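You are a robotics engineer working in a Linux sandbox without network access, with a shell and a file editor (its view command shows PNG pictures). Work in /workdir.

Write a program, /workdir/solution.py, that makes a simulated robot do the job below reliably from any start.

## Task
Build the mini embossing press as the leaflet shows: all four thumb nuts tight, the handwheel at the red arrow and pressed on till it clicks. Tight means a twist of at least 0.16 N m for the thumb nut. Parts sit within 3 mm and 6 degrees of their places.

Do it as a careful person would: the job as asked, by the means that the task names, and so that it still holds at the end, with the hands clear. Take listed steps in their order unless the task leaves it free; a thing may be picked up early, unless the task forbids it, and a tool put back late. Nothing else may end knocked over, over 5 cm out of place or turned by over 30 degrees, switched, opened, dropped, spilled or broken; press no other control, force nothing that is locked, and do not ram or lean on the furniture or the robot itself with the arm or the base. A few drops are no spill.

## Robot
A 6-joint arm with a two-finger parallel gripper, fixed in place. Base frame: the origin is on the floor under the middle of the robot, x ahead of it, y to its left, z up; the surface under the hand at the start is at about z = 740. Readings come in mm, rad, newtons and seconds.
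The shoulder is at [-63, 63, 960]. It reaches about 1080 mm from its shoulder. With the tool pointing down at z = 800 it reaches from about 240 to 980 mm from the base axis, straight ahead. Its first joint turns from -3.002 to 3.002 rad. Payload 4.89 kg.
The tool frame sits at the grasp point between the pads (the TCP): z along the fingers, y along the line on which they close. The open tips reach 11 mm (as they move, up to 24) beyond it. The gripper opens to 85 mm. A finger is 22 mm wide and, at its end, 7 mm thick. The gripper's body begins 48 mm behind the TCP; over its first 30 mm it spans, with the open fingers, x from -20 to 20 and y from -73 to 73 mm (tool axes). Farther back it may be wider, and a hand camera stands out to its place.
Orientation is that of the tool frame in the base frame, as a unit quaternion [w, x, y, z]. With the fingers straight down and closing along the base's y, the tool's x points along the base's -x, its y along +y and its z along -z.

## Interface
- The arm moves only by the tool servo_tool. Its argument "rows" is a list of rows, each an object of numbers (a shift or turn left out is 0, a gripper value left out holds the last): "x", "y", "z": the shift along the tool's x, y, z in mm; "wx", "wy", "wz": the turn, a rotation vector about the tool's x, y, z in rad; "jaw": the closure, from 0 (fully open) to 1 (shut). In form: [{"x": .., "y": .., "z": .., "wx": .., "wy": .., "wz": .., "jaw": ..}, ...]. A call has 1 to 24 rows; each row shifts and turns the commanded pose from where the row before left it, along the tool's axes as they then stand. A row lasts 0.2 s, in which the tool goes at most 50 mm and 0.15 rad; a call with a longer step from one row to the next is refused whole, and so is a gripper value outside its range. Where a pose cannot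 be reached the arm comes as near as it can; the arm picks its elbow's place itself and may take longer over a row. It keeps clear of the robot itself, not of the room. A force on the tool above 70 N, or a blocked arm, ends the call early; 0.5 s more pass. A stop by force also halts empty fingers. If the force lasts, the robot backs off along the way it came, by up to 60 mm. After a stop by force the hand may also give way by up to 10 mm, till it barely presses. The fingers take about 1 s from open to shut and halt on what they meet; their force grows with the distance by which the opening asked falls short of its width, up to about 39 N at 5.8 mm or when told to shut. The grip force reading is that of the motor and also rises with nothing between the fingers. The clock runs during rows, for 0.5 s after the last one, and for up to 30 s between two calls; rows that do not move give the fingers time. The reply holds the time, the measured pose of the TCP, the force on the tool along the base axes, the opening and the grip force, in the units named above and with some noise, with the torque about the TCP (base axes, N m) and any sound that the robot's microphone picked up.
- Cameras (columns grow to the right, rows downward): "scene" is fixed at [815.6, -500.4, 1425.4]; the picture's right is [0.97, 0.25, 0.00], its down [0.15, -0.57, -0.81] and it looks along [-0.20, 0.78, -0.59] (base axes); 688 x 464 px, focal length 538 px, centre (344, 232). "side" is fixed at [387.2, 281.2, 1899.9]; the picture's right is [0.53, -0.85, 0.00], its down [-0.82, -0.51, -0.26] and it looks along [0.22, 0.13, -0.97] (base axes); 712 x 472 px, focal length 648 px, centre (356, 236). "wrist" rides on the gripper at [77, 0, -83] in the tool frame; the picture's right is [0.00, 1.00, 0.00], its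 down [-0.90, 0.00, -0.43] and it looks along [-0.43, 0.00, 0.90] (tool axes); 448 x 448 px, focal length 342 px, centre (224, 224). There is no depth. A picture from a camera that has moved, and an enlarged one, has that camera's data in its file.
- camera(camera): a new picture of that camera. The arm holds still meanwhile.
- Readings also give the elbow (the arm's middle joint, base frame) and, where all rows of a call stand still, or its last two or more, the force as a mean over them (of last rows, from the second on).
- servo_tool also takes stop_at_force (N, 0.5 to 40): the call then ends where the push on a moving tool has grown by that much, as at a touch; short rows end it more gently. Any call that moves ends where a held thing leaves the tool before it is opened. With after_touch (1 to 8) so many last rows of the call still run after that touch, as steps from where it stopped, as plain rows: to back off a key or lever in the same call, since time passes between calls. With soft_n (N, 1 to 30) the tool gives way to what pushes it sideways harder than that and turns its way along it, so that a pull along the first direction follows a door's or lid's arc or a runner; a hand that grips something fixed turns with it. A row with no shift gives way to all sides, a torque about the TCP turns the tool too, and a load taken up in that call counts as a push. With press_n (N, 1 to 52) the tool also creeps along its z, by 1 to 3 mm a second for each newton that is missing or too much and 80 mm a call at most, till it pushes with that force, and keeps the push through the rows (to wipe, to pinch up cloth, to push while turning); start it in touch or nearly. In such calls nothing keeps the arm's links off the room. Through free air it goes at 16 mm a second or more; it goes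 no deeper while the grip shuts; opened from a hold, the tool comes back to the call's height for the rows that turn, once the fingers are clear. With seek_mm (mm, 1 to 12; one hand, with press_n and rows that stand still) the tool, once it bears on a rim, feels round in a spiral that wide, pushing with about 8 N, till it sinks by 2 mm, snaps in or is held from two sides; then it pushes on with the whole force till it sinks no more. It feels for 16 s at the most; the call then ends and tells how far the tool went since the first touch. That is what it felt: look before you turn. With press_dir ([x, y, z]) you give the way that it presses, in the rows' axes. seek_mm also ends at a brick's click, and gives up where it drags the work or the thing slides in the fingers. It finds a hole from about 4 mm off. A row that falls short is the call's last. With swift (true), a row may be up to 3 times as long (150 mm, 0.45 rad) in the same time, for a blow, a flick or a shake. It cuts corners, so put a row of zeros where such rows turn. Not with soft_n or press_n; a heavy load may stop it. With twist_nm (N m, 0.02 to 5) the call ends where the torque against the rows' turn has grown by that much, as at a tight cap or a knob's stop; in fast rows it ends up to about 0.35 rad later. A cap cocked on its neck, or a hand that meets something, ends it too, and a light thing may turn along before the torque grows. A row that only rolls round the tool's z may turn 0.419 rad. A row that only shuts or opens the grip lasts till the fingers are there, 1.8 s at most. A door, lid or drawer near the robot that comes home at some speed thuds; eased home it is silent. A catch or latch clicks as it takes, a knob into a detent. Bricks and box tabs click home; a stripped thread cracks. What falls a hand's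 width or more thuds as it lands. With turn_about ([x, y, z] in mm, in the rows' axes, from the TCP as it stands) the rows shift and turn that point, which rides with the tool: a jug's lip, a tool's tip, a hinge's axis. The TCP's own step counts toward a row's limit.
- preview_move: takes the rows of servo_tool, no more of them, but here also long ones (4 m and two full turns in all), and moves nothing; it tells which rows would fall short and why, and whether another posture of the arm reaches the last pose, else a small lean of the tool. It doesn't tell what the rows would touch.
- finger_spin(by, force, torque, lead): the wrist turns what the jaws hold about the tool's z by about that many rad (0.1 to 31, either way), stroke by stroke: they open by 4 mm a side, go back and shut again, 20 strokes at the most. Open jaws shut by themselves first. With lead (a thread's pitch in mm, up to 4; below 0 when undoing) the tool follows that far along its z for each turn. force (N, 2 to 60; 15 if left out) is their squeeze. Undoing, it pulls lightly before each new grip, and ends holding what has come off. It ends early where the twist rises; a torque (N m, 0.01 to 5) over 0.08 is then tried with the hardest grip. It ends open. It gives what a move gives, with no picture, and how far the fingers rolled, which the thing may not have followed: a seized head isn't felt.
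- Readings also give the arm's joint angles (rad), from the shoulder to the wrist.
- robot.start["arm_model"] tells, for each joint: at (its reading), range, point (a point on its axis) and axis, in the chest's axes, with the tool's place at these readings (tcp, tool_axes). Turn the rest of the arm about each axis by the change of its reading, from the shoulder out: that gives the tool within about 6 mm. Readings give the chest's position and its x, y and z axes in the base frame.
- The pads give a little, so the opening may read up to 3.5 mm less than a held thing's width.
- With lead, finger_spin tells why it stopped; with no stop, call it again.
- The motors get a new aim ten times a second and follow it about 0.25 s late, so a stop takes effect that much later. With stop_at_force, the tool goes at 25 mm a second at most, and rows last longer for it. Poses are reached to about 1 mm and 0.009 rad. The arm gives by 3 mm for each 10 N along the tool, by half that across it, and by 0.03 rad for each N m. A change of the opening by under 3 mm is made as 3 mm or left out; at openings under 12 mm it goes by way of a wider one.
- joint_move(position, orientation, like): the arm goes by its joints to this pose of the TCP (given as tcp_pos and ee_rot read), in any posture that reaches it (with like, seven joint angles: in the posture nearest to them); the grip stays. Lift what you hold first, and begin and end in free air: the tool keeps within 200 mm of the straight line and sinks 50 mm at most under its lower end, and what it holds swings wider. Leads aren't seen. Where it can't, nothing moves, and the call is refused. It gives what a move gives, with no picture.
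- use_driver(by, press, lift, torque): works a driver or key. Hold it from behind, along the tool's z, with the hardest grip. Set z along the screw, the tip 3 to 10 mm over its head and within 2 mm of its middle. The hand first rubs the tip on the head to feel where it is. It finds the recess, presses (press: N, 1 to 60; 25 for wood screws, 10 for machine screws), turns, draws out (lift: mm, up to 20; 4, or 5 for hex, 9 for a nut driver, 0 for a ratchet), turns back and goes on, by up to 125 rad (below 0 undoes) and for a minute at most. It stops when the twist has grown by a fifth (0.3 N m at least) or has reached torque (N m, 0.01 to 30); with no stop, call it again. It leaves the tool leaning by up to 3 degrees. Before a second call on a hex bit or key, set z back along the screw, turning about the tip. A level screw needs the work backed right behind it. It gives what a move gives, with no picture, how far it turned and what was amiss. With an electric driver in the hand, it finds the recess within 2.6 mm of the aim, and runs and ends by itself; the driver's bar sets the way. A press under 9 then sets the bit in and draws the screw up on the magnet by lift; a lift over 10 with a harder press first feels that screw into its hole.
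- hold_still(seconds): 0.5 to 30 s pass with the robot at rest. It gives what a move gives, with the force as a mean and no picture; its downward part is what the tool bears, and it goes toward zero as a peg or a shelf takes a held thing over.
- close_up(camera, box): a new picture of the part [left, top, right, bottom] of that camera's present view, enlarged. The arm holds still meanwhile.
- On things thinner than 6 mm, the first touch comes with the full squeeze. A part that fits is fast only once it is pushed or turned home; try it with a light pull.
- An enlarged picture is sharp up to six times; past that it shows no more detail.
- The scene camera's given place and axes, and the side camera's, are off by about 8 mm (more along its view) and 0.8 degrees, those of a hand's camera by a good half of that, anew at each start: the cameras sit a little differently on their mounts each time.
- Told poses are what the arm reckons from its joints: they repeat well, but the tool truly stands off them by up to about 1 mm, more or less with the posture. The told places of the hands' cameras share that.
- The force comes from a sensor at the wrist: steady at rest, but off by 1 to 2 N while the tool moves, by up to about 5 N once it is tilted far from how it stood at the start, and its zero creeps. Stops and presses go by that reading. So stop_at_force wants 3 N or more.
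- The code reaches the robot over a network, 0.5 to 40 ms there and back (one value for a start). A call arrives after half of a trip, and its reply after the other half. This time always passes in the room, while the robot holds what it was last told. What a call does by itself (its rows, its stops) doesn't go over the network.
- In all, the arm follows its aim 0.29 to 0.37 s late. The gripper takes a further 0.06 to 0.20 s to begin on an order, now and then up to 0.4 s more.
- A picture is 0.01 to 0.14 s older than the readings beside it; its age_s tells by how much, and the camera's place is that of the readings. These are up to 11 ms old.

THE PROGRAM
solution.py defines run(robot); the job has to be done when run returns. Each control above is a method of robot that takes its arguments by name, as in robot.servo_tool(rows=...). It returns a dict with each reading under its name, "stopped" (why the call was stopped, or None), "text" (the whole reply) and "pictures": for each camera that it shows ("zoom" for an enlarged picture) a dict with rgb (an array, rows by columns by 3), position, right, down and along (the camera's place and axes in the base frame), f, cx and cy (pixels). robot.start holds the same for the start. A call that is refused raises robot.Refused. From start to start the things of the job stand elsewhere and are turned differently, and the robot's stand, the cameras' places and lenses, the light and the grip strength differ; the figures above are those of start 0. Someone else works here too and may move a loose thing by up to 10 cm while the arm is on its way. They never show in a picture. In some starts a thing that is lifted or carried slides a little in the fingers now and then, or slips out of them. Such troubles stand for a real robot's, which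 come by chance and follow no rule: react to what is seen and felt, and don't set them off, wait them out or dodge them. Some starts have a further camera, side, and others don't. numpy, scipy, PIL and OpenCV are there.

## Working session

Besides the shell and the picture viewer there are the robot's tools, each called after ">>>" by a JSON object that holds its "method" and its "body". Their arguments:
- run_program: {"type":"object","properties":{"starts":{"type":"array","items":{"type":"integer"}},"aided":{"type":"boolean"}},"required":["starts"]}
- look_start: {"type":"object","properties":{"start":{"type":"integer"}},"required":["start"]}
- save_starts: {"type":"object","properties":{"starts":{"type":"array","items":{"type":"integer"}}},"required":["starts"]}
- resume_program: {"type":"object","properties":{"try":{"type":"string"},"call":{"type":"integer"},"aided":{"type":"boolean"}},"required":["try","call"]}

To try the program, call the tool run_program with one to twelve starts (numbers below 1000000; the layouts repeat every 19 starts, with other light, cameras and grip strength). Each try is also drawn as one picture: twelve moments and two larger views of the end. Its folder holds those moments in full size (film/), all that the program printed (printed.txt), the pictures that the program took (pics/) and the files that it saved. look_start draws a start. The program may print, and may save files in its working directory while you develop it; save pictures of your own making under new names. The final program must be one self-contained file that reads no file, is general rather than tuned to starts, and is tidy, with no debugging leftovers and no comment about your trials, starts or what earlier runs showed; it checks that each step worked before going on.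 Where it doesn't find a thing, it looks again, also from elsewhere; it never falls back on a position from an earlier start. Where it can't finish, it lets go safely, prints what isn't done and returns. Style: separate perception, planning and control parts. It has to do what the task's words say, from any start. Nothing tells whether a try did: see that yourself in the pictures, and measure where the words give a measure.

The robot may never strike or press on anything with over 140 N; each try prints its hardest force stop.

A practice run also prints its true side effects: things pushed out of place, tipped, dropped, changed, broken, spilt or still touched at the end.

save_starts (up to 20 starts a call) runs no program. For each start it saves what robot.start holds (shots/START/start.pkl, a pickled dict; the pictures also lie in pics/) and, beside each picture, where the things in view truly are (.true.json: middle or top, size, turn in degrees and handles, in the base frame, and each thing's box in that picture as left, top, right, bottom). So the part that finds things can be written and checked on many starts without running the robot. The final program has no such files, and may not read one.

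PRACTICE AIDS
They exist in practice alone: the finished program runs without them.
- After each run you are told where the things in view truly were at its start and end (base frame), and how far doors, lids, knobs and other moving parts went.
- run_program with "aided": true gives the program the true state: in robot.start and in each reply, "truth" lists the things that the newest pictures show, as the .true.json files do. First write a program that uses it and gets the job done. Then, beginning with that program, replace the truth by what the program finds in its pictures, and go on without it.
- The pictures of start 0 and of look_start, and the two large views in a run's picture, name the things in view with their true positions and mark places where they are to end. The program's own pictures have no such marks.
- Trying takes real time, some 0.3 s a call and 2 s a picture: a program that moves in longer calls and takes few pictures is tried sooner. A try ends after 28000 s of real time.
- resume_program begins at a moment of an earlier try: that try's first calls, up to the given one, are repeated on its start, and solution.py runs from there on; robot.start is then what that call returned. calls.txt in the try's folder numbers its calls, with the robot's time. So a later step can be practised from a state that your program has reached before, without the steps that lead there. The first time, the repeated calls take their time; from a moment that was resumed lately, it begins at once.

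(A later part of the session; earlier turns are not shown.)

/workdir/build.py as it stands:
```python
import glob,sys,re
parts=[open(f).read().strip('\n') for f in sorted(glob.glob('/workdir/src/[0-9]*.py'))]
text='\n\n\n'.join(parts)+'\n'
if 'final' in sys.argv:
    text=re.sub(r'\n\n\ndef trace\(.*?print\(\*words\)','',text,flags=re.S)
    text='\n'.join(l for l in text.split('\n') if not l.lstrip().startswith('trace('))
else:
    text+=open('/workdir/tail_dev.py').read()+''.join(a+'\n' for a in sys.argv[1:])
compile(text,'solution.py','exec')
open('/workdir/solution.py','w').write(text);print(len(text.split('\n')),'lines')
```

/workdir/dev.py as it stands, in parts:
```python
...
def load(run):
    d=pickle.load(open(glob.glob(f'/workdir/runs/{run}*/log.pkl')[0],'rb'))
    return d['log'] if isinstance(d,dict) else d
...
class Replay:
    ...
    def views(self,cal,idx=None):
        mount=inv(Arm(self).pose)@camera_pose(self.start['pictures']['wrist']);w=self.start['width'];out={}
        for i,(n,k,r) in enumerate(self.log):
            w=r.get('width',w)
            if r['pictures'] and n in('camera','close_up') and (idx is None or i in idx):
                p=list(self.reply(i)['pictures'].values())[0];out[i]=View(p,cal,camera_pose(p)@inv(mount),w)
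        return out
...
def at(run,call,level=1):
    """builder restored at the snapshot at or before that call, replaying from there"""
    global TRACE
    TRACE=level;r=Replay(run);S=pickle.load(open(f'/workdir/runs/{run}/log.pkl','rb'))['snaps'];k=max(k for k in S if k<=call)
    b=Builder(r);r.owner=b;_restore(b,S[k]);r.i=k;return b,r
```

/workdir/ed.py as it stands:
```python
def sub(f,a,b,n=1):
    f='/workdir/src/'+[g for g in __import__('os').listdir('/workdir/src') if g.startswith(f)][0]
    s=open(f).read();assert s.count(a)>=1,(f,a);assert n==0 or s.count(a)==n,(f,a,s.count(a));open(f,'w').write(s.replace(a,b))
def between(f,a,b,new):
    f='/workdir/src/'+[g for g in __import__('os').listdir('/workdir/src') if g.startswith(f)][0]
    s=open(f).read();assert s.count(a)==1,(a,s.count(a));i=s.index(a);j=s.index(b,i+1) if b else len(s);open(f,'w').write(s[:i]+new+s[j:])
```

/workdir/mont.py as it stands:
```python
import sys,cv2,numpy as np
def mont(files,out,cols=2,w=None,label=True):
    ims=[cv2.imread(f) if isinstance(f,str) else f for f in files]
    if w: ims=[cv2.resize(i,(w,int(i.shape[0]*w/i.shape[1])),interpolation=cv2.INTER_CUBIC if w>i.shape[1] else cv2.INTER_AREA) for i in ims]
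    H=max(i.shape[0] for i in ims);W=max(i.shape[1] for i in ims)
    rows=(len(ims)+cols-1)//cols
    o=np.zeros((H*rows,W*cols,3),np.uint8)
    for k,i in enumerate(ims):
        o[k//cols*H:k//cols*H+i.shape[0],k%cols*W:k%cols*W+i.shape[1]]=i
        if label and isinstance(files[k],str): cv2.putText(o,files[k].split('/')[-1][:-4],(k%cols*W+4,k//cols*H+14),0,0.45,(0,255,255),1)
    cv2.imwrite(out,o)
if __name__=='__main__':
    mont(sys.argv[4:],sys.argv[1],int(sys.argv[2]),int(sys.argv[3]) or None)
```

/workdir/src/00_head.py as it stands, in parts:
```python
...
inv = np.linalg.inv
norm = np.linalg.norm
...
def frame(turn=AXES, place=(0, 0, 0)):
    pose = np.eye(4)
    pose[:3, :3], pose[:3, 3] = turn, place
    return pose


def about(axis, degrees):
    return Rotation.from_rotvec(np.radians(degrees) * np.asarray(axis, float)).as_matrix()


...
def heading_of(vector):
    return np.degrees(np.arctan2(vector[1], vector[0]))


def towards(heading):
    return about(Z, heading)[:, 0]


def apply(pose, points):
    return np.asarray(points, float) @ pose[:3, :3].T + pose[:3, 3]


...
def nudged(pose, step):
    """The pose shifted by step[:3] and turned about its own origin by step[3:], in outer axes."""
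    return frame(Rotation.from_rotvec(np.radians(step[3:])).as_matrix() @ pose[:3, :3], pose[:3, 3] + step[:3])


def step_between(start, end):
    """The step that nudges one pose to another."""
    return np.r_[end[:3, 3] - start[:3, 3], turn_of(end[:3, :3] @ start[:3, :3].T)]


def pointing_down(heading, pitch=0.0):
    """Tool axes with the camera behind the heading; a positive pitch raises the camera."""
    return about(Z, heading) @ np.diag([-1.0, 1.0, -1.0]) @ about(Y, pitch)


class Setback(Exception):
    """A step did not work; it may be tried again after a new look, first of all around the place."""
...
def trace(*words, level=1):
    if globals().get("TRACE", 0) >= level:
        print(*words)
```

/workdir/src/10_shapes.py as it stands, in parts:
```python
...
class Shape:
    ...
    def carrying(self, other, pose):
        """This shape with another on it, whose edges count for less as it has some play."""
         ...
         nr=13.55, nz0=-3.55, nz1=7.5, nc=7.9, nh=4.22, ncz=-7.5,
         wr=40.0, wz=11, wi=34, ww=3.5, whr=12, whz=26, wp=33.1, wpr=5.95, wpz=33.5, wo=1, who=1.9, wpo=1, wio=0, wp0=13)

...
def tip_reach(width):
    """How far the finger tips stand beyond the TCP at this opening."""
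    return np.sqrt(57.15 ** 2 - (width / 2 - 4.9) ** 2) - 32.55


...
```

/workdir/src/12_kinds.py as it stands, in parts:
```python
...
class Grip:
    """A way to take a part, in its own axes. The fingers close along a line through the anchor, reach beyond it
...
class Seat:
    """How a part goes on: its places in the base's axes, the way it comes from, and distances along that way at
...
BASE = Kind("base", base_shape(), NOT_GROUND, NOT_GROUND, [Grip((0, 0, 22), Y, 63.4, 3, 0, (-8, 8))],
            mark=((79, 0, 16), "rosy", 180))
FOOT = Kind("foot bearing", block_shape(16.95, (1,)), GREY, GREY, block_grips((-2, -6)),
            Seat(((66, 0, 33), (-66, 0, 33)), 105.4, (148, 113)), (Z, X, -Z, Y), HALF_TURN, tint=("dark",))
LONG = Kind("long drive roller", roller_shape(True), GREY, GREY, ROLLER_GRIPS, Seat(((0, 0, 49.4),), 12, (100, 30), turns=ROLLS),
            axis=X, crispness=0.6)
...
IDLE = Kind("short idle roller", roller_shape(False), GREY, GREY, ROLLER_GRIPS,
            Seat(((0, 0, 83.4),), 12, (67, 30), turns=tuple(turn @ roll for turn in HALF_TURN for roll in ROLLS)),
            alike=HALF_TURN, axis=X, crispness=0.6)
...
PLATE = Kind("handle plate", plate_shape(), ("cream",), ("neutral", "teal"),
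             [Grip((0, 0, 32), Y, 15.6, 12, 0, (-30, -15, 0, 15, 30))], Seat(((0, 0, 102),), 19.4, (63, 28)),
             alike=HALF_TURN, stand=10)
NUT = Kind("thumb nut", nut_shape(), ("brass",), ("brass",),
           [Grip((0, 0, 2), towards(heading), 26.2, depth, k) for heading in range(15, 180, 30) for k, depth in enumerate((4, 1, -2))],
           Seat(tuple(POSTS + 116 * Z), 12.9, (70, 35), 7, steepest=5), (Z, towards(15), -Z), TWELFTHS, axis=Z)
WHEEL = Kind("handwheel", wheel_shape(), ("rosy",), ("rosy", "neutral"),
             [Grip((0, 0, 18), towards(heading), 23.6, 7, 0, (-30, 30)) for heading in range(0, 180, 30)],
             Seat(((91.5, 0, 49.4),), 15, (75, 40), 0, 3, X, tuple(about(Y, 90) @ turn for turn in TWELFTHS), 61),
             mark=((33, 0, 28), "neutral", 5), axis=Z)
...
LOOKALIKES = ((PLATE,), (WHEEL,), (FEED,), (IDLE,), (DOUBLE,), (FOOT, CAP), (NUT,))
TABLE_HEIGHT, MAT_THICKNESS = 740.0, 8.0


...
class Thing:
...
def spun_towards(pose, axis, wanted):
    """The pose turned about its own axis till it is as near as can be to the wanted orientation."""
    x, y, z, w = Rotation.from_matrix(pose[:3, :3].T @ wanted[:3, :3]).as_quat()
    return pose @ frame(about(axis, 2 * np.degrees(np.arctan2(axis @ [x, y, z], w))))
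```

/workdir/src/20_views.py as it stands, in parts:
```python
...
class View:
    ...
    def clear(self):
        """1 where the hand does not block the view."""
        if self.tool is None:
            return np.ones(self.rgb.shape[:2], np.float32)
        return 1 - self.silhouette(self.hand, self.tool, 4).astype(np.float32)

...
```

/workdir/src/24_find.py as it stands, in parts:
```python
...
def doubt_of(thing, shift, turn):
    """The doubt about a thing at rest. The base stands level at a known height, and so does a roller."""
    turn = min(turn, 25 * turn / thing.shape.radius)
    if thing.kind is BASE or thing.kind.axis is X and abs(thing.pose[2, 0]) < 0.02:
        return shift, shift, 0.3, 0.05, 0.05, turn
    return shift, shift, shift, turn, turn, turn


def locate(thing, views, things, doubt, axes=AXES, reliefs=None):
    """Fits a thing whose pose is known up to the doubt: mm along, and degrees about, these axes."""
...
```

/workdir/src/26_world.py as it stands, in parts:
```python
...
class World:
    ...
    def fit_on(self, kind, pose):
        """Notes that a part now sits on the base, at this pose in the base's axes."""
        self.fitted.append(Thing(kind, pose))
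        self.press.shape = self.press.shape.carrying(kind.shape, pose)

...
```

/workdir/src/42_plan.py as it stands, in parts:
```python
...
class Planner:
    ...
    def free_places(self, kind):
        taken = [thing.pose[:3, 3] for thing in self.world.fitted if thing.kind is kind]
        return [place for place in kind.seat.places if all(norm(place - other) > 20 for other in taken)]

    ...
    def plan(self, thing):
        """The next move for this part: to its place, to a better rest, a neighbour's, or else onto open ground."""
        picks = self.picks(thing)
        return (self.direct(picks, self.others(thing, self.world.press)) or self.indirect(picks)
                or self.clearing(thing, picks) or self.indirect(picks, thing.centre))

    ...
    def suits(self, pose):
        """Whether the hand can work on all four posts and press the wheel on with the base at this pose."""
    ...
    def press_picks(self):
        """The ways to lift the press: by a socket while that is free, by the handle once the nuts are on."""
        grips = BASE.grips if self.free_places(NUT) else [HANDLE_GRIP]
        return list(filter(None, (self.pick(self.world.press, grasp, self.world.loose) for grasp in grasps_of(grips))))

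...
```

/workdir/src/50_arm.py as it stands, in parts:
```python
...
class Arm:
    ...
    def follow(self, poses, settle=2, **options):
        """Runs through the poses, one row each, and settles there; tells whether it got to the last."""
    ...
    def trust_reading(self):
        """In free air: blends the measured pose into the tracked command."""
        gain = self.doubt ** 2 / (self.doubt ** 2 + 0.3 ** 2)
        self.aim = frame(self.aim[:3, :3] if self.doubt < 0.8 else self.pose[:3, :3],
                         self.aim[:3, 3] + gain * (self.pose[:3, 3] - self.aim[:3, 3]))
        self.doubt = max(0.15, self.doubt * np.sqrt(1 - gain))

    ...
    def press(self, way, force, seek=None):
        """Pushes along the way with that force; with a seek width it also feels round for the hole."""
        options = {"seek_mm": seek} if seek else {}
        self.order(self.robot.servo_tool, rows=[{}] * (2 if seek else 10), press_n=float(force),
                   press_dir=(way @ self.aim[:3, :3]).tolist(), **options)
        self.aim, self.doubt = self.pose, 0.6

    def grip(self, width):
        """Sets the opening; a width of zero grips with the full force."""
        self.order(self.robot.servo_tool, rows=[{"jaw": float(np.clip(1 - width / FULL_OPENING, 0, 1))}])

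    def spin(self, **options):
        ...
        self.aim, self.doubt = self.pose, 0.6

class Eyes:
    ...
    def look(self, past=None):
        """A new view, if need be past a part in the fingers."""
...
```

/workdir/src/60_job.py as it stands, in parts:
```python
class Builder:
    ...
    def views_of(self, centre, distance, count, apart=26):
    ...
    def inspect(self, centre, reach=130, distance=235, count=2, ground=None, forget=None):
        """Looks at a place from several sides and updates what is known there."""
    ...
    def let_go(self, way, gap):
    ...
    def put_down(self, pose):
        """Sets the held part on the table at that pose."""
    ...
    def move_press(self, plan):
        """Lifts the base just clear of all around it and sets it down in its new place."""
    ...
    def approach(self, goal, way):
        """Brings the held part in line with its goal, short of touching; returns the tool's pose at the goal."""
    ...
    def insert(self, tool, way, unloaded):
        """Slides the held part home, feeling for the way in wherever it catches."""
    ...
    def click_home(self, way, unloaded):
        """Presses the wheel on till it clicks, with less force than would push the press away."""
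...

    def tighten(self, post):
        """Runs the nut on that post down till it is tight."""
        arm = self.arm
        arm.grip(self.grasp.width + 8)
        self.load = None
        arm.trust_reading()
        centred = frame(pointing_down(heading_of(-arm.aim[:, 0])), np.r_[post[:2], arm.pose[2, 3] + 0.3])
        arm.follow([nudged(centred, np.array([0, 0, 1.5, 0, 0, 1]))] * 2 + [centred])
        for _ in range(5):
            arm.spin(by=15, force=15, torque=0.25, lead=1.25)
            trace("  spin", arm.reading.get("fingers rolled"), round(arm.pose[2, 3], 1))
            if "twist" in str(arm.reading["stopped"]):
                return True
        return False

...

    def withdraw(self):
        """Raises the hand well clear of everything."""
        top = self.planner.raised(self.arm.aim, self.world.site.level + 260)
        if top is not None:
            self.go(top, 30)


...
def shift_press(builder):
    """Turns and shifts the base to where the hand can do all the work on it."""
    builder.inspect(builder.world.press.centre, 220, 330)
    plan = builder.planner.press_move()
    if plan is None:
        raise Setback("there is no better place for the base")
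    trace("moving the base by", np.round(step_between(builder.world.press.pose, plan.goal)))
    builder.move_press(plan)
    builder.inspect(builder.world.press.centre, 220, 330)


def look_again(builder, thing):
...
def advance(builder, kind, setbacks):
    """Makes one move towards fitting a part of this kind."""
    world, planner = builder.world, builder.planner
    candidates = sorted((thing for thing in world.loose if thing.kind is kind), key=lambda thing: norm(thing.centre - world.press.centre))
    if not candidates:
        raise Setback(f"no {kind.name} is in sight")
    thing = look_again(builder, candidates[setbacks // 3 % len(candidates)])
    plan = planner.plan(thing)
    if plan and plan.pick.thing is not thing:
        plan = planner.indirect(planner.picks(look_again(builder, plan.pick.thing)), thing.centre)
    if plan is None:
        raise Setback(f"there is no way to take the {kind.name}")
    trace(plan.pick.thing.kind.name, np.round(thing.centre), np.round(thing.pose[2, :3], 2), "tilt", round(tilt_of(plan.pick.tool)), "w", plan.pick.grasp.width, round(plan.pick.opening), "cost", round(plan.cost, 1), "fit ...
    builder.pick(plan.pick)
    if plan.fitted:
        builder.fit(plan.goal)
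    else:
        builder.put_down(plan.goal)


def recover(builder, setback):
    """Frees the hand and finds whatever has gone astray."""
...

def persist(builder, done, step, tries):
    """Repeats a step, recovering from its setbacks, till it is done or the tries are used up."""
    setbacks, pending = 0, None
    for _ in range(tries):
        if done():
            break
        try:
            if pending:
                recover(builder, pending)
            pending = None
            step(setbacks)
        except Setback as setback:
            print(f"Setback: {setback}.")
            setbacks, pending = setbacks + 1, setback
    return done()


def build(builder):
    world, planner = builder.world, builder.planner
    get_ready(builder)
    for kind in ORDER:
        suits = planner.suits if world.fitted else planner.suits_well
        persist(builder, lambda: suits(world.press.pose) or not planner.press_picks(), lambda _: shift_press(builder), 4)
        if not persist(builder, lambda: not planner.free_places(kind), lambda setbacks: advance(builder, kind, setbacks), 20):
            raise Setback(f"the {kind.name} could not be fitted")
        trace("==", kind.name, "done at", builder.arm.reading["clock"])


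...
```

View /workdir/v/a.png

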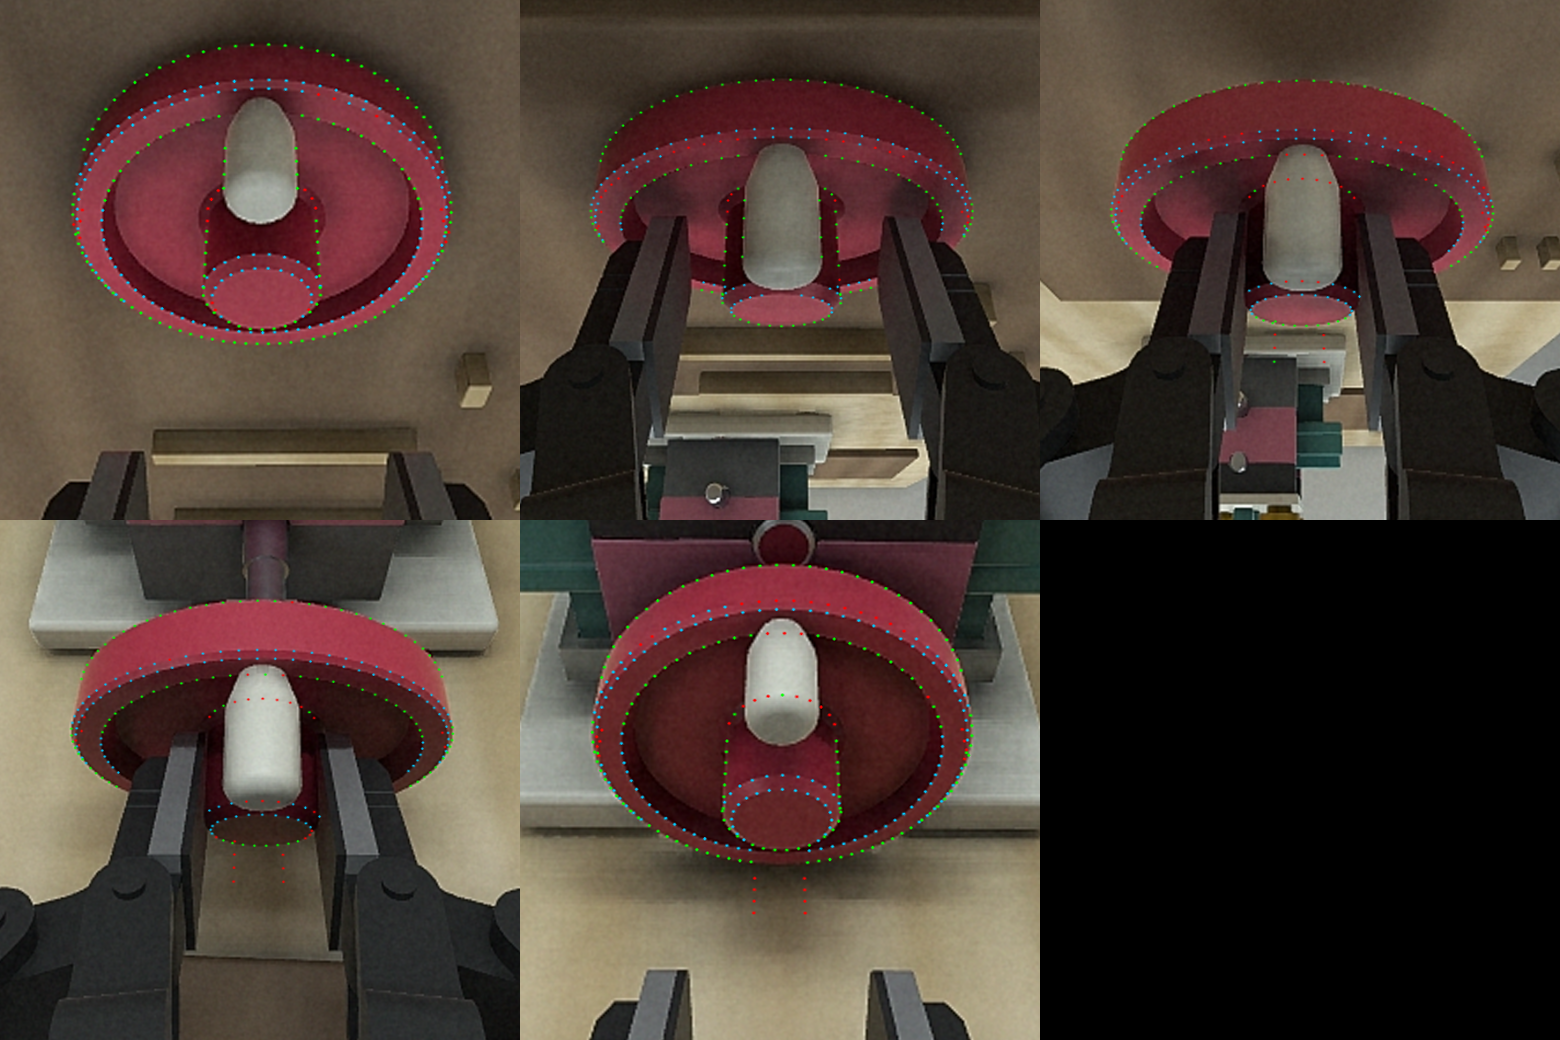

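```bash
cd /workdir; python - <<'E'
from ed import *
sub('10','whz=26, wp=33.1, wpr=5.95','whz=27, wp=33, wpr=6');sub('10','wo=1, who','wo=0.9, who')
sub('12','Grip((0, 0, 18), towards(heading), 23.6','Grip((0, 0, 19), towards(heading), 23.6')
between('60','    def tighten(self','    def withdraw','''    def tighten(self, seated):
        """Runs the nut down, from the top of its post to the seated place, till it is tight."""
        arm, opening = self.arm, self.grasp.width + 10
        arm.grip(opening)
        self.load, rolled = None, 0.0
        for _ in range(5):
            tips = max(NUT.seat.let_go - 1.8 - rolled * THREAD_PITCH / (2 * np.pi), -2)
            centred = frame(pointing_down(heading_of(-arm.aim[:, 0])), seated + (tips + tip_reach(self.grasp.width)) * Z)
            arm.trust_reading()
            arm.follow([nudged(centred, np.array([0, 0, 1.5, 0, 0, 0]))] * 2 + [centred])
            arm.spin(by=15, force=15, torque=NUT_TORQUE, lead=THREAD_PITCH)
            rolled += arm.reading["fingers rolled"]
            trace("  spin", round(rolled, 1), round(arm.pose[2, 3] - centred[2, 3], 1), np.round(arm.reading["wrist_torque"], 2))
            if "twist" in str(arm.reading["stopped"]):
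                return True
        return False

    def sits(self, kind, goal, views):
        """Whether the views show a part sitting at its goal; if so it is noted as fitted."""
        world, way = self.world, kind.seat.way
        built = Thing(BASE, world.press.pose, world.press.shape.carrying(kind.shape, goal))
        built.pose = locate(built, views, world.loose, doubt_of(built, 1.5, 2)).pose
        part = Thing(kind, built.pose @ goal)
        fit = locate(part, views, world.loose + [Thing(BASE, built.pose, world.press.shape)], (1.5,) * 5 + (8 if kind is NUT else 1.5,))
        pose = inv(built.pose) @ fit.pose
        miss = step_between(goal, pose if kind.axis is None else spun_towards(pose, kind.axis, goal))
        trace("  sits", np.round(miss, 1), round(fit.support, 2), "base", np.round(step_between(world.press.pose, built.pose)[[0, 1, 2, 5]], 1))
        if fit.support < 0.45 or norm(miss[:3]) > 2.8 or abs(miss[:3] @ way) > 1.8 or norm(miss[3:]) > 4:
            return False
        world.press.pose = built.pose
        world.fit_on(kind, nudged(pose, -0.7 * miss))
        return True

    def fit(self, goal):
        arm, world, kind = self.arm, self.world, self.load.kind
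        way = world.press.pose[:3, :3] @ kind.seat.way
        tool = self.approach(goal, way)
        unloaded, arm.clicked, fast = arm.force @ way, False, True
        self.insert(tool, way, unloaded)
        if kind is NUT:
            fast = self.tighten((world.press.pose @ goal)[:3, 3])
        elif kind is WHEEL:
            fast = self.click_home(way, unloaded)
        self.let_go(way, 7 if kind is NUT else 3.5)
        if not fast:
            raise Setback(f"the {kind.name} is not fast")
        if not (self.sits(kind, goal, [self.eyes.look()]) or self.sits(kind, goal, self.views_of(apply(world.press.pose, goal[:3, 3]), 240, 3))):
            raise Setback(f"the {kind.name} does not sit as it should")

''')
sub('12','TABLE_HEIGHT, MAT_THICKNESS = 740.0, 8.0','TABLE_HEIGHT, MAT_THICKNESS = 740.0, 8.0\nTHREAD_PITCH, NUT_TORQUE = 1.25, 0.25')
sub('60','''        suits = planner.suits if world.fitted else planner.suits_well
        persist(builder, lambda: suits(world.press.pose) or not planner.press_picks(), lambda _: shift_press(builder), 4)
''','''        if not (planner.suits if world.fitted else planner.suits_well)(world.press.pose) and planner.press_picks():
            persist(builder, lambda _: shift_press(builder) or planner.suits(world.press.pose), 4)
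''')
sub('60','''        if not persist(builder, lambda: not planner.free_places(kind), lambda setbacks: advance(builder, kind, setbacks), 20):''','''        if not persist(builder, lambda setbacks: advance(builder, kind, setbacks) or not planner.free_places(kind), 24):''')
between('60','def persist(','def build(','''def persist(builder, step, tries):
    """Repeats a step, recovering from its setbacks, till it reports success, keeps failing or has used its tries."""
    setbacks, pending = [], None
    for _ in range(tries):
        try:
            if pending:
                recover(builder, pending)
            pending = None
            if step(len(setbacks)):
                return True
            setbacks.clear()
        except Setback as setback:
            print(f"Setback: {setback}.")
            setbacks.append(str(setback))
            pending = setback
            if setbacks.count(str(setback)) > 5:
                break
    return False


''')
sub('60','''        """Whether the views show a part sitting at its goal; if so it is noted as fitted."""
        world, way = self.world, kind.seat.way
''','''        """Whether the views show a part sitting at its goal; if so it is noted as fitted."""
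        world, way = self.world, kind.seat.way
        if not views:
            return False
''')
E
python - <<'E'
from t23 import *
import dev
for run,call,idx,kind in (('024_start22',426,[451],PLATE),('024_start22',426,[454,456],PLATE),('024_start23',513,[539],WHEEL),('024_start23',482,[511],NUT),('024_start23',286,[310],IDLE),('024_start23',94,[119],FOOT)):
    b,r=at(run,call,1);vs=list(r.views(b.eyes.calibration,idx).values())
    for pl in b.planner.free_places(kind)[-1:]:
        print(run,kind.name,len(vs),b.sits(kind,frame(about(Y,90)@about(Z,180) if kind is WHEEL else AXES,pl),vs),b.world.press.pose[:3,3])
E
```

```text
  sits [ 0.7  0.1 -0.5  0.2 -0.2 -0.4] 0.91 base [-0.3 -0.3 -0.1 -0. ]
024_start22 handle plate 1 True [570.97 444.98 739.61]
  sits [ 0.3  0.1 -0.2 -0.1 -0.  -0.2] 0.84 base [-0.3 -0.4 -0.4 -0.2]
024_start22 handle plate 2 True [571.03 444.85 739.34]
  sits [-0.3  0.1  0.1 -0.   0.1  0.1] 0.88 base [-0.2  0.9  0.1  0. ]
024_start23 handwheel 1 True [473.08 423.83 739.35]
  sits [ 0.1 -0.1 -0.2  0.1  0.2  0. ] 0.87 base [-0.3 -0.3 -0.2 -0.2]
024_start23 thumb nut 1 True [473.28 422.86 739.22]
  sits [ 0.4 -0.   1.  -0.   0.3 -0.1] 1.17 base [ 0.1 -0.1 -0.1 -0.1]
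024_start23 short idle roller 1 True [473.74 423.02 739.28]
  sits [ 0.6 -0.6  0.5  0.1  0.1 -0.1] 0.9 base [ 0.2 -0.1  0.2  0. ]
024_start23 foot bearing 1 True [473.72 422.77 739.25]
```

```bash
cd /workdir; python - <<'E'
from ed import *
sub('12','Seat(((0, 0, 49.4),), 12','Seat(((0, 0, 49.7),), 12');sub('12','83.4','84')
sub('60','lambda _: shift_press(builder) or planner.suits(world.press.pose)','lambda _: shift_press(builder)')
sub('60','advance(builder, kind, setbacks) or not planner.free_places(kind), 24','advance(builder, kind, setbacks), 24')
sub('60','''    builder.move_press(plan)
    builder.inspect(builder.world.press.centre, 220, 330)
''','''    builder.move_press(plan)
    builder.inspect(builder.world.press.centre, 220, 330)
    return builder.planner.suits(builder.world.press.pose)
''')
sub('60','to where the hand can do all the work on it."""','to where the hand can do all the work on it; tells whether it now stands so."""')
sub('60','''        builder.put_down(plan.goal)
''','''        builder.put_down(plan.goal)
    return not planner.free_places(kind)
''')
sub('60','fitting a part of this kind."""','fitting the parts of this kind; tells whether they are all on now."""')
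E
cat > sm.sh <<'E'
#!/bin/bash
# sm.sh run : the unusual lines of a trace
for d in /workdir/runs/$1*; do echo "== $(basename $d)"; awk '
{n=""; if (match($0,/^\[[0-9]+\]/)) n=substr($0,2,RLENGTH-2)}
/ tilt .* (fit|put) /{last=$0; if ($0 ~ / put /) print; next}
/SNAP|== |width|F[0-9]|changed by as much|it sank and bears|twist at the wrist|calibrated|found 16/{next}
/recheck|hold \[|base \[/ && !/sits/{s=$NF+0; if (s<0.6) print; next}
/sits/{for(i=1;i<=NF;i++) if ($i=="base") s=$(i-1)+0; if (s<0.6) print; next}
/slide short/{if (prev ~ /slide short/ && $4+0>2.5) print; prev=$0; next}
/spin/{next}
/left the tool/{print last; sub(/stopped in /,""); sub(/: the held thing.*measured one/," SLIP"); print; next}
{print}
{prev=""}' $d/trace.txt | sed 's/  */ /g' | cut -c1-130 | uniq | head -${2:-40}; done
E
chmod +x sm.sh; python build.py
```

```text
2228 lines
```

>>> {"method": "run_program", "body": {"starts": [19,24,28,29,32,37]}}

```text
start 19: the program ran to its end; ended at 1578 s after 528 calls; force stops 0; side effects: none; picture: runs/025_start19/film.png
truly, at the start (base frame, mm): press base middle [682.0, 397.0, 801.0], turned 69.0 degrees; foot bearing middle [486.0, 443.0, 765.0], turned -64.0 degrees; foot bearing middle [570.0, 516.0, 765.0], turned -45.0 degrees; double bearing middle [325.0, 420.0, 749.0], turned -135.0 degrees; double bearing middle [527.0, 559.0, 765.0], turned -45.0 degrees; bearing cap middle [463.0, 535.0, 757.0], turned -135.0 degrees; bearing cap middle [598.0, 632.0, 753.0], turned -65.0 degrees; long drive roller middle [753.0, 36.0, 763.0], turned 49.0 degrees; short idle roller middle [779.0, 89.0, 763.0], turned 49.0 degrees; feed table middle [833.0, 290.0, 779.0], turned -170.0 degrees; feed table middle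 [1047.0, 321.0, 771.0], turned -102.0 degrees; handle plate middle [798.0, 171.0, 776.0], turned -41.0 degrees; thumb nut middle [353.0, 528.0, 755.0], turned -152.0 degrees; thumb nut middle [373.0, 571.0, 755.0], turned -135.0 degrees; thumb nut middle [418.0, 617.0, 755.0], turned -135.0 degrees; thumb nut middle [482.0, 673.0, 755.0], turned 48.0 degrees
truly, at the end (base frame, mm): press base middle [681.0, 398.0, 801.0], turned -141.0 degrees; foot bearing middle [733.0, 440.0, 773.0], turned -141.0 degrees; foot bearing middle [630.0, 356.0, 773.0], turned -141.0 degrees; double bearing middle [733.0, 440.0, 807.0], turned 39.0 degrees; double bearing middle [630.0, 356.0, 807.0], turned -140.0 degrees; bearing cap middle [630.0, 356.0, 833.0], turned -141.0 degrees; bearing cap middle [733.0, 440.0, 833.0], turned -141.0 degrees; long drive roller middle [671.0, 390.0, 789.0], turned 129.0 degrees; short idle roller middle [681.0, 398.0, 823.0], turned 129.0 degrees; feed table middle [653.0, 433.0, 787.0], turned -141.0 degrees; feed table middle [710.0, 363.0, 787.0], turned 39.0 degrees; handle plate middle [681.0, 398.0, 860.0], turned -141.0 degrees; thumb nut middle [749.0, 418.0, 856.0], turned -81.0 degrees; thumb nut middle [647.0, 335.0, 856.0], turned -132.0 degrees; thumb nut middle [716.0, 460.0, 856.0], turned -109.0 degrees; thumb nut middle [613.0, 377.0, 856.0], turned 46.0 degrees
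The press is built.
real s 1317 cpu 72 calls 528 pictures 163

start 24: the program ran to its end; ended at 1740 s after 670 calls; force stops 0; side effects: none; picture: runs/025_start24/film.png
truly, at the start (base frame, mm): press base middle [561.0, 458.0, 801.0], turned 12.0 degrees; foot bearing middle [395.0, 599.0, 765.0], turned -140.0 degrees; foot bearing middle [477.0, 626.0, 765.0], turned -62.0 degrees; double bearing middle [264.0, 503.0, 765.0], turned -67.0 degrees; double bearing middle [417.0, 732.0, 749.0], turned -123.0 degrees; bearing cap middle [167.0, 525.0, 749.0], turned -144.0 degrees; bearing cap middle [344.0, 672.0, 757.0], turned -45.0 degrees; long drive roller middle [617.0, 110.0, 763.0], turned 46.0 degrees; short idle roller middle [645.0, 162.0, 763.0], turned 46.0 degrees; feed table middle [749.0, 323.0, 779.0], turned 48.0 degrees; feed table middle [911.0, 333.0, 771.0], turned -141.0 degrees; handle plate middle [667.0, 243.0, 776.0], turned -44.0 degrees; thumb nut middle [187.0, 597.0, 755.0], turned -135.0 degrees; thumb nut middle [202.0, 648.0, 755.0], turned 166.0 degrees; thumb nut middle [277.0, 687.0, 755.0], turned -135.0 degrees; thumb nut middle [327.0, 764.0, 755.0], turned 19.0 degrees
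truly, at the end (base frame, mm): press base middle [561.0, 457.0, 801.0], turned -117.0 degrees; foot bearing middle [592.0, 517.0, 773.0], turned -117.0 degrees; foot bearing middle [531.0, 400.0, 773.0], turned -117.0 degrees; double bearing middle [531.0, 399.0, 807.0], turned -118.0 degrees; double bearing middle [592.0, 517.0, 807.0], turned 63.0 degrees; bearing cap middle [530.0, 399.0, 833.0], turned -118.0 degrees; bearing cap middle [592.0, 517.0, 833.0], turned -117.0 degrees; long drive roller middle [555.0, 446.0, 789.0], turned 152.0 degrees; short idle roller middle [561.0, 458.0, 823.0], turned 152.0 degrees; feed table middle [601.0, 437.0, 787.0], turned 63.0 degrees; feed table middle [522.0, 479.0, 787.0], turned 62.0 degrees; handle plate middle [561.0, 457.0, 860.0], turned -117.0 degrees; thumb nut middle [616.0, 504.0, 856.0], turned -27.0 degrees; thumb nut middle [555.0, 386.0, 856.0], turned -85.0 degrees; thumb nut middle [568.0, 529.0, 856.0], turned -18.0 degrees; thumb nut middle [507.0, 411.0, 856.0], turned 63.0 degrees
Setback: the foot bearing is not where it was.
Setback: the part slipped out of the fingers.
Setback: the part slipped out of the fingers.
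Setback: the part slipped out of the fingers.
The press is built.
real s 1339 cpu 103 calls 670 pictures 211

start 28: the program ran to its end; ended at 1620 s after 566 calls; force stops 0; side effects: none; picture: runs/025_start28/film.png
truly, at the start (base frame, mm): press base middle [762.0, 565.0, 801.0], turned -40.0 degrees; foot bearing middle [433.0, 534.0, 765.0], turned -34.0 degrees; foot bearing middle [642.0, 735.0, 757.0], turned 55.0 degrees; double bearing middle [431.0, 604.0, 765.0], turned -45.0 degrees; double bearing middle [556.0, 864.0, 757.0], turned 8.0 degrees; bearing cap middle [401.0, 653.0, 757.0], turned 98.0 degrees; bearing cap middle [485.0, 742.0, 757.0], turned -45.0 degrees; long drive roller middle [750.0, 190.0, 763.0], turned 45.0 degrees; short idle roller middle [780.0, 241.0, 763.0], turned 45.0 degrees; feed table middle [869.0, 413.0, 779.0], turned -45.0 degrees; feed table middle [1033.0, 320.0, 777.0], turned -157.0 degrees; handle plate middle [805.0, 321.0, 776.0], turned -45.0 degrees; thumb nut middle [273.0, 642.0, 749.0], turned -174.0 degrees; thumb nut middle [373.0, 713.0, 755.0], turned -135.0 degrees; thumb nut middle [420.0, 745.0, 755.0], turned 163.0 degrees; thumb nut middle [464.0, 803.0, 755.0], turned -135.0 degrees
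truly, at the end (base frame, mm): press base middle [678.0, 522.0, 801.0], turned -137.0 degrees; foot bearing middle [727.0, 567.0, 773.0], turned -137.0 degrees; foot bearing middle [629.0, 477.0, 773.0], turned -138.0 degrees; double bearing middle [727.0, 567.0, 807.0], turned -138.0 degrees; double bearing middle [629.0, 478.0, 807.0], turned 44.0 degrees; bearing cap middle [628.0, 478.0, 833.0], turned 42.0 degrees; bearing cap middle [727.0, 566.0, 833.0], turned -138.0 degrees; long drive roller middle [668.0, 513.0, 789.0], turned 132.0 degrees; short idle roller middle [678.0, 523.0, 823.0], turned -48.0 degrees; feed table middle [708.0, 489.0, 787.0], turned -137.0 degrees; feed table middle [647.0, 555.0, 787.0], turned -138.0 degrees; handle plate middle [678.0, 521.0, 860.0], turned -137.0 degrees; thumb nut middle [708.0, 587.0, 856.0], turned -137.0 degrees; thumb nut middle [611.0, 497.0, 856.0], turned -136.0 degrees; thumb nut middle [647.0, 457.0, 856.0], turned 143.0 degrees; thumb nut middle [744.0, 547.0, 856.0], turned -106.0 degrees
Setback: the foot bearing is not where it was.
Setback: the thumb nut is not where it was.
The press is built.
real s 1354 cpu 78 calls 566 pictures 174

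start 29: the program ran to its end; ended at 1451 s after 484 calls; force stops 0; side effects: none; picture: runs/025_start29/film.png
truly, at the start (base frame, mm): press base middle [631.0, 412.0, 801.0], turned -130.0 degrees; foot bearing middle [339.0, 363.0, 763.0], turned 83.0 degrees; foot bearing middle [527.0, 524.0, 765.0], turned 50.0 degrees; double bearing middle [357.0, 518.0, 765.0], turned -13.0 degrees; double bearing middle [476.0, 676.0, 762.0], turned -59.0 degrees; bearing cap middle [394.0, 425.0, 757.0], turned 101.0 degrees; bearing cap middle [534.0, 632.0, 749.0], turned -179.0 degrees; long drive roller middle [667.0, 54.0, 763.0], turned 41.0 degrees; short idle roller middle [700.0, 103.0, 763.0], turned 41.0 degrees; feed table middle [799.0, 269.0, 779.0], turned -49.0 degrees; feed table middle [944.0, 310.0, 771.0], turned -51.0 degrees; handle plate middle [729.0, 181.0, 776.0], turned -49.0 degrees; thumb nut middle [200.0, 508.0, 751.0], turned -44.0 degrees; thumb nut middle [292.0, 579.0, 755.0], turned -134.0 degrees; thumb nut middle [329.0, 609.0, 755.0], turned -47.0 degrees; thumb nut middle [386.0, 647.0, 755.0], turned 26.0 degrees
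truly, at the end (base frame, mm): press base middle [631.0, 412.0, 801.0], turned -130.0 degrees; foot bearing middle [674.0, 463.0, 773.0], turned 50.0 degrees; foot bearing middle [589.0, 361.0, 773.0], turned 50.0 degrees; double bearing middle [589.0, 362.0, 807.0], turned 50.0 degrees; double bearing middle [674.0, 463.0, 807.0], turned -130.0 degrees; bearing cap middle [674.0, 463.0, 833.0], turned 50.0 degrees; bearing cap middle [589.0, 361.0, 833.0], turned -130.0 degrees; long drive roller middle [623.0, 402.0, 789.0], turned 140.0 degrees; short idle roller middle [632.0, 412.0, 823.0], turned 140.0 degrees; feed table middle [596.0, 441.0, 787.0], turned -130.0 degrees; feed table middle [665.0, 383.0, 787.0], turned 50.0 degrees; handle plate middle [631.0, 413.0, 860.0], turned -130.0 degrees; thumb nut middle [609.0, 344.0, 856.0], turned -28.0 degrees; thumb nut middle [694.0, 446.0, 856.0], turned 119.0 degrees; thumb nut middle [568.0, 379.0, 856.0], turned -31.0 degrees; thumb nut middle [653.0, 480.0, 856.0], turned 106.0 degrees
The press is built.
real s 1263 cpu 67 calls 484 pictures 152

start 32: the program ran to its end; ended at 1633 s after 584 calls; force stops 0; side effects: none; picture: runs/025_start32/film.png
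truly, at the start (base frame, mm): press base middle [746.0, 488.0, 801.0], turned 163.0 degrees; foot bearing middle [455.0, 509.0, 765.0], turned -150.0 degrees; foot bearing middle [567.0, 619.0, 765.0], turned -108.0 degrees; double bearing middle [409.0, 430.0, 762.0], turned -98.0 degrees; double bearing middle [659.0, 689.0, 757.0], turned 160.0 degrees; bearing cap middle [389.0, 576.0, 757.0], turned -45.0 degrees; bearing cap middle [509.0, 680.0, 757.0], turned 117.0 degrees; long drive roller middle [774.0, 116.0, 763.0], turned 45.0 degrees; short idle roller middle [803.0, 167.0, 763.0], turned 45.0 degrees; feed table middle [891.0, 339.0, 779.0], turned -45.0 degrees; feed table middle [1067.0, 343.0, 771.0], turned -65.0 degrees; handle plate middle [827.0, 247.0, 776.0], turned -45.0 degrees; thumb nut middle [354.0, 596.0, 755.0], turned -21.0 degrees; thumb nut middle [373.0, 668.0, 755.0], turned 131.0 degrees; thumb nut middle [399.0, 730.0, 752.0], turned -127.0 degrees; thumb nut middle [464.0, 733.0, 755.0], turned -135.0 degrees
truly, at the end (base frame, mm): press base middle [722.0, 476.0, 801.0], turned -147.0 degrees; foot bearing middle [779.0, 512.0, 773.0], turned -147.0 degrees; foot bearing middle [668.0, 440.0, 773.0], turned -147.0 degrees; double bearing middle [778.0, 512.0, 807.0], turned -147.0 degrees; double bearing middle [667.0, 440.0, 807.0], turned -147.0 degrees; bearing cap middle [778.0, 512.0, 833.0], turned -147.0 degrees; bearing cap middle [667.0, 439.0, 833.0], turned 32.0 degrees; long drive roller middle [711.0, 468.0, 789.0], turned 123.0 degrees; short idle roller middle [723.0, 476.0, 823.0], turned 123.0 degrees; feed table middle [698.0, 514.0, 787.0], turned -147.0 degrees; feed table middle [747.0, 439.0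, 787.0], turned -147.0 degrees; handle plate middle [723.0, 476.0, 860.0], turned -147.0 degrees; thumb nut middle [792.0, 489.0, 856.0], turned 44.0 degrees; thumb nut middle [652.0, 463.0, 856.0], turned 155.0 degrees; thumb nut middle [763.0, 535.0, 856.0], turned 47.0 degrees; thumb nut middle [682.0, 417.0, 856.0], turned -94.0 degrees
Setback: the part slipped out of the fingers.
Setback: the thumb nut is not where it was.
The press is built.
real s 1329 cpu 89 calls 584 pictures 182

start 37: the program ran to its end; ended at 1558 s after 586 calls; force stops 0; side effects: none; picture: runs/025_start37/film.png
truly, at the start (base frame, mm): press base middle [711.0, 494.0, 801.0], turned -154.0 degrees; foot bearing middle [296.0, 544.0, 765.0], turned -58.0 degrees; foot bearing middle [517.0, 590.0, 765.0], turned 53.0 degrees; double bearing middle [328.0, 502.0, 765.0], turned 119.0 degrees; double bearing middle [553.0, 659.0, 749.0], turned -135.0 degrees; bearing cap middle [359.0, 613.0, 757.0], turned -129.0 degrees; bearing cap middle [487.0, 737.0, 754.0], turned 155.0 degrees; long drive roller middle [703.0, 116.0, 763.0], turned 45.0 degrees; short idle roller middle [733.0, 167.0, 763.0], turned 45.0 degrees; feed table middle [820.0, 339.0, 779.0], turned -45.0 degrees; feed table middle [1068.0, 331.0, 771.0], turned 120.0 degrees; handle plate middle [757.0, 247.0, 776.0], turned -45.0 degrees; thumb nut middle [208.0, 567.0, 749.0], turned -34.0 degrees; thumb nut middle [256.0, 585.0, 755.0], turned -66.0 degrees; thumb nut middle [348.0, 687.0, 755.0], turned -135.0 degrees; thumb nut middle [393.0, 733.0, 755.0], turned -135.0 degrees
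truly, at the end (base frame, mm): press base middle [700.0, 492.0, 801.0], turned -154.0 degrees; foot bearing middle [759.0, 521.0, 773.0], turned 26.0 degrees; foot bearing middle [640.0, 463.0, 773.0], turned -154.0 degrees; double bearing middle [641.0, 463.0, 807.0], turned -154.0 degrees; double bearing middle [759.0, 522.0, 807.0], turned -154.0 degrees; bearing cap middle [759.0, 521.0, 833.0], turned -154.0 degrees; bearing cap middle [641.0, 463.0, 833.0], turned 26.0 degrees; long drive roller middle [686.0, 485.0, 789.0], turned 116.0 degrees; short idle roller middle [700.0, 492.0, 823.0], turned 116.0 degrees; feed table middle [680.0, 533.0, 787.0], turned -154.0 degrees; feed table middle [720.0, 452.0, 787.0], turned 26.0 degrees; handle plate middle [700.0, 492.0, 860.0], turned -154.0 degrees; thumb nut middle [652.0, 439.0, 856.0], turned 5.0 degrees; thumb nut middle [771.0, 497.0, 856.0], turned -64.0 degrees; thumb nut middle [747.0, 545.0, 856.0], turned -68.0 degrees; thumb nut middle [628.0, 487.0, 856.0], turned 109.0 degrees
Looking again: the base is not in sight.
The press is built.
real s 1369 cpu 83 calls 586 pictures 185
```

```bash
cd /workdir; cp solution.py old/solution_025.py; ./sm.sh 025; grep -h "spin\|snap\|press [0-9]" runs/025_start19/trace.txt runs/025_start28/trace.txt | grep -v "^\[.*stop" | tr -s ' ' | tr '\n' ';'; python - <<'E'
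import cv2,glob
from mont import mont
mont([cv2.imread(f)[600:,760:1160] for f in sorted(glob.glob('runs/025*/film.png'))],'v/a.png',3,400)
E
```

```text
== 025_start19
[48] moving the base by [ 0. 0. 0. 0. -0. 150.]
[195] slide short 2.8 force [0.9 1.8 3.6] off [ 0.2 0.5 8.8 0.2 -0.2 -0.5]
[220] slide short 57.9 force [0.4 0.3 0. ] off [-0. -0.3 57.9 -0.1 -0.1 -0. ]
[231] double bearing [325. 420. 748.] [1. 0.01 0.01] tilt 45 w 75.7 85 cost 20.3 put [424. 472. 764.]
[521] slide short 11.8 force [-0.2 -1.9 1.9] off [-9. -7.7 -0.4 0.2 -0.3 -0.1]
[522] heard: snap
The press is built.
== 025_start24
[52] moving the base by [ 0. 0. 0. -0. -0. -130.]
[106] recheck [-0.3 0.2 -0.5 0.7 0.7 -0.1] 0.05
Setback: the foot bearing is not where it was.
[114] sought; missing []
[248] double bearing [417. 733. 748.] [ 1. 0. -0.] tilt 0 w 75.7 85 cost 13.8 put [312. 556. 756.]
[268] double bearing [311. 556. 756.] [ 1. 0.01 -0.01] tilt 45 w 75.7 85 cost 20.2 put [312. 556. 765.]
[288] double bearing [312. 556. 765.] [0.01 0. 1. ] tilt 0 w 17.75 36 cost 1.2 fit [-66. 0. 67.]
[296] stop: row 5 SLIP [310.9 556.1 843.1] [-0.2 -1.3 0.9] 0.0
Setback: the part slipped out of the fingers.
[303] sought; missing []
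[317] heard: thud
[307] double bearing [306. 561. 764.] [ 0. -0. 1.] tilt 0 w 17.75 36 cost 1.2 fit [-66. 0. 67.]
[317] stop: row 15 SLIP [449.8 555.1 897.5] [-0.2 -0.4 0.1] 0.0
Setback: the part slipped out of the fingers.
[324] sought; missing []
[406] bearing cap [166. 525. 749.] [ 1. 0.01 -0. ] tilt 45 w 75.7 85 cost 20.3 put [284. 556. 757.]
[468] slide short 5.2 force [ 0.8 -0.5 0.1] off [-0. -0.3 5.2 -0.3 -0.1 -0.2]
[551] heard: thud
[541] thumb nut [186. 597. 755.] [0.01 0.01 1. ] tilt 1 w 26.2 44 cost 0.9 fit [-66. 27. 116.]
[551] stop: row 13 SLIP [518.1 552.7 920.5] [ 0.3 -1.2 1.6] 0.0
Setback: the part slipped out of the fingers.
[558] sought; missing []
[562] thumb nut [485. 509. 752.] [0.91 0.42 0. ] tilt 36 w 26.2 34 cost 21.6 put [452. 500. 747.]
[665] heard: snap
The press is built.
== 025_start28
[38] found 17 missing []
[43] moving the base by [ -72. -48. 0. -0. -0. -100.]
[66] moving the base by [-12. 0. 0. 0. 0. 0.]
Setback: the foot bearing is not where it was.
[116] sought; missing []
[199] feed table [1033. 321. 776.] [-0.18 -0.07 0.98] tilt 35 w 51.9 70 cost 16.0 put [256. 808. 739.]
[238] slide short 4.2 force [-0.6 -0.5 0.3] off [ 0.2 0. 10.2 -0.1 -0.3 0.3]
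[263] slide short 58.9 force [-0.4 0.8 1. ] off [ 0.9 0. 58.9 0.2 -0. 0. ]
[289] slide short 58.8 force [-0.4 -0.1 1.3] off [-0.2 -0.1 58.8 0.3 0.4 -0.1]
[342] slide short 23.7 force [0. 0.4 1.4] off [-0. 0.1 23.7 0.2 0.1 -0.4]
[392] slide short 5.5 force [0.6 0.2 1.6] off [-0. -0.8 5.5 -0.1 0.4 -0.2]
[439] recheck [-0. 0.3 -0.1 1. -0.8 -0. ] 0.05
Setback: the thumb nut is not where it was.
[447] sought; missing []
[561] heard: snap
The press is built.
== 025_start29
[223] slide short 58.2 force [-0.4 0.3 0.3] off [-0.2 -1. 58.2 -0.2 0.4 -0.2]
[276] slide short 36.5 force [0.5 0.1 0.3] off [ 0.3 -0.6 36.5 -0. -0.1 -0.4]
[302] slide short 23.5 force [0.6 1.2 0.7] off [ 0.5 0.7 23.5 0.1 0.1 0.2]
[323] base [ 0.65 0.42 -0. 0. 0. 0.09] 0.56
[327] slide short 5.3 force [-0.5 0.2 0.3] off [ 0.1 0.3 5.3 -0.7 0. -0.2]
[479] heard: snap
The press is built.
== 025_start32
[46] moving the base by [-24. -12. 0. -0. 0. 50.]
[78] heard: thud
[68] foot bearing [567. 620. 763.] [0.01 0. 1. ] tilt 0 w 17.75 36 cost 1.9 fit [66. 0. 33.]
[78] stop: row 4 SLIP [566.7 619.6 947.7] [-0.1 -0.2 0. ] 0.0
Setback: the part slipped out of the fingers.
[86] sought; missing []
[198] feed table [1067. 343. 770.] [-0. 0. 1.] tilt 35 w 6 24 cost 20.2 put [620. 304. 739.]
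[261] slide short 58.4 force [-0.4 0.9 -0.1] off [ 1. -0. 58.4 0.1 -0. -0.1]
[404] recheck [ 0.1 0.1 0. -0.2 -1.2 0.1] 0.03
Setback: the thumb nut is not where it was.
[412] sought; missing []
[510] thumb nut [399. 731. 751.] [0.89 0.45 0. ] tilt 32 w 26.2 44 cost 20.1 put [452. 668. 755.]
[579] heard: snap
The press is built.
== 025_start37
Looking again: the base is not in sight.
[66] found 17 missing []
[70] moving the base by [-12. 0. 0. 0. 0. 0.]
[199] feed table [1067. 332. 769.] [0. 0. 1.] tilt 35 w 6 24 cost 20.2 put [564. 332. 738.]
[246] double bearing [552. 659. 747.] [ 1. 0. -0.01] tilt 1 w 75.7 85 cost 12.8 put [508. 416. 747.]
[267] double bearing [508. 416. 747.] [1. 0. 0.] tilt 45 w 75.7 85 cost 20.3 put [508. 416. 755.]
[328] slide short 58.1 force [ 0. -0.1 0.6] off [ 0.1 0.4 58.1 -0.1 0.3 0.5]
[576] base [ 0.27 -0.03 0.2 0.01 0.02 -0. ] 0.57
[581] heard: snap
The press is built.
[399] spin 15.0 -1.6 [-0.07 -0.02 -0.02];[401] spin 30.0 -1.6 [-0.03 -0.04 -0.01];[403] spin 37.5 -1.2 [-0.04 -0.11 -0.02];[430] spin 15.0 -2.1 [-0.06 -0.02 -0.01];[432] spin 30.0 -1.8 [-0.05 -0.04 -0.03];[434] spin 37.5 -1.4 [ 0.02 0. -0.01];[462] spin 15.0 -1.4 [-0.08 0. -0.01];[464] spin 30.0 -3.2 [-0.12 -0.11 -0.03];[466] spin 37.6 -1.4 [-0.03 -0.07 -0.01];[493] spin 15.0 -1.2 [ 0. -0.11 -0.01];[495] spin 30.0 -1.7 [-0.07 0.06 0.01];[497] spin 37.3 -2.2 [-0.01 -0.07 0. ];[522] heard: snap;[421] spin 15.0 -0.9 [-0.02 0.01 0. ];[423] spin 30.0 -1.4 [-0.02 0. 0.01];[425] spin 37.5 -1.2 [-0.03 -0.05 -0.01];[469] spin 15.0 -2.1 [-0.04 -0.04 0. ];[471] spin 30.0 -1.8 [-0.07 -0.05 0. ];[473] spin 37.5 -0.6 [ 0.07 -0.02 0. ];[500] spin 15.0 -2.9 [ 0.06 -0.03 -0.01];[502] spin 30.0 -2.5 [-0.09 -0.06 0. ];[504] spin 37.7 -0.3 [-0.04 -0.16 -0.01];[531] spin 15.0 -2.8 [-0.13 0.04 -0.01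];[533] spin 30.0 -2.4 [-0.04 -0.08 -0.01];[535] spin 37.4 -0.2 [-0.04 -0.11 0. ];[561] heard: snap;
```

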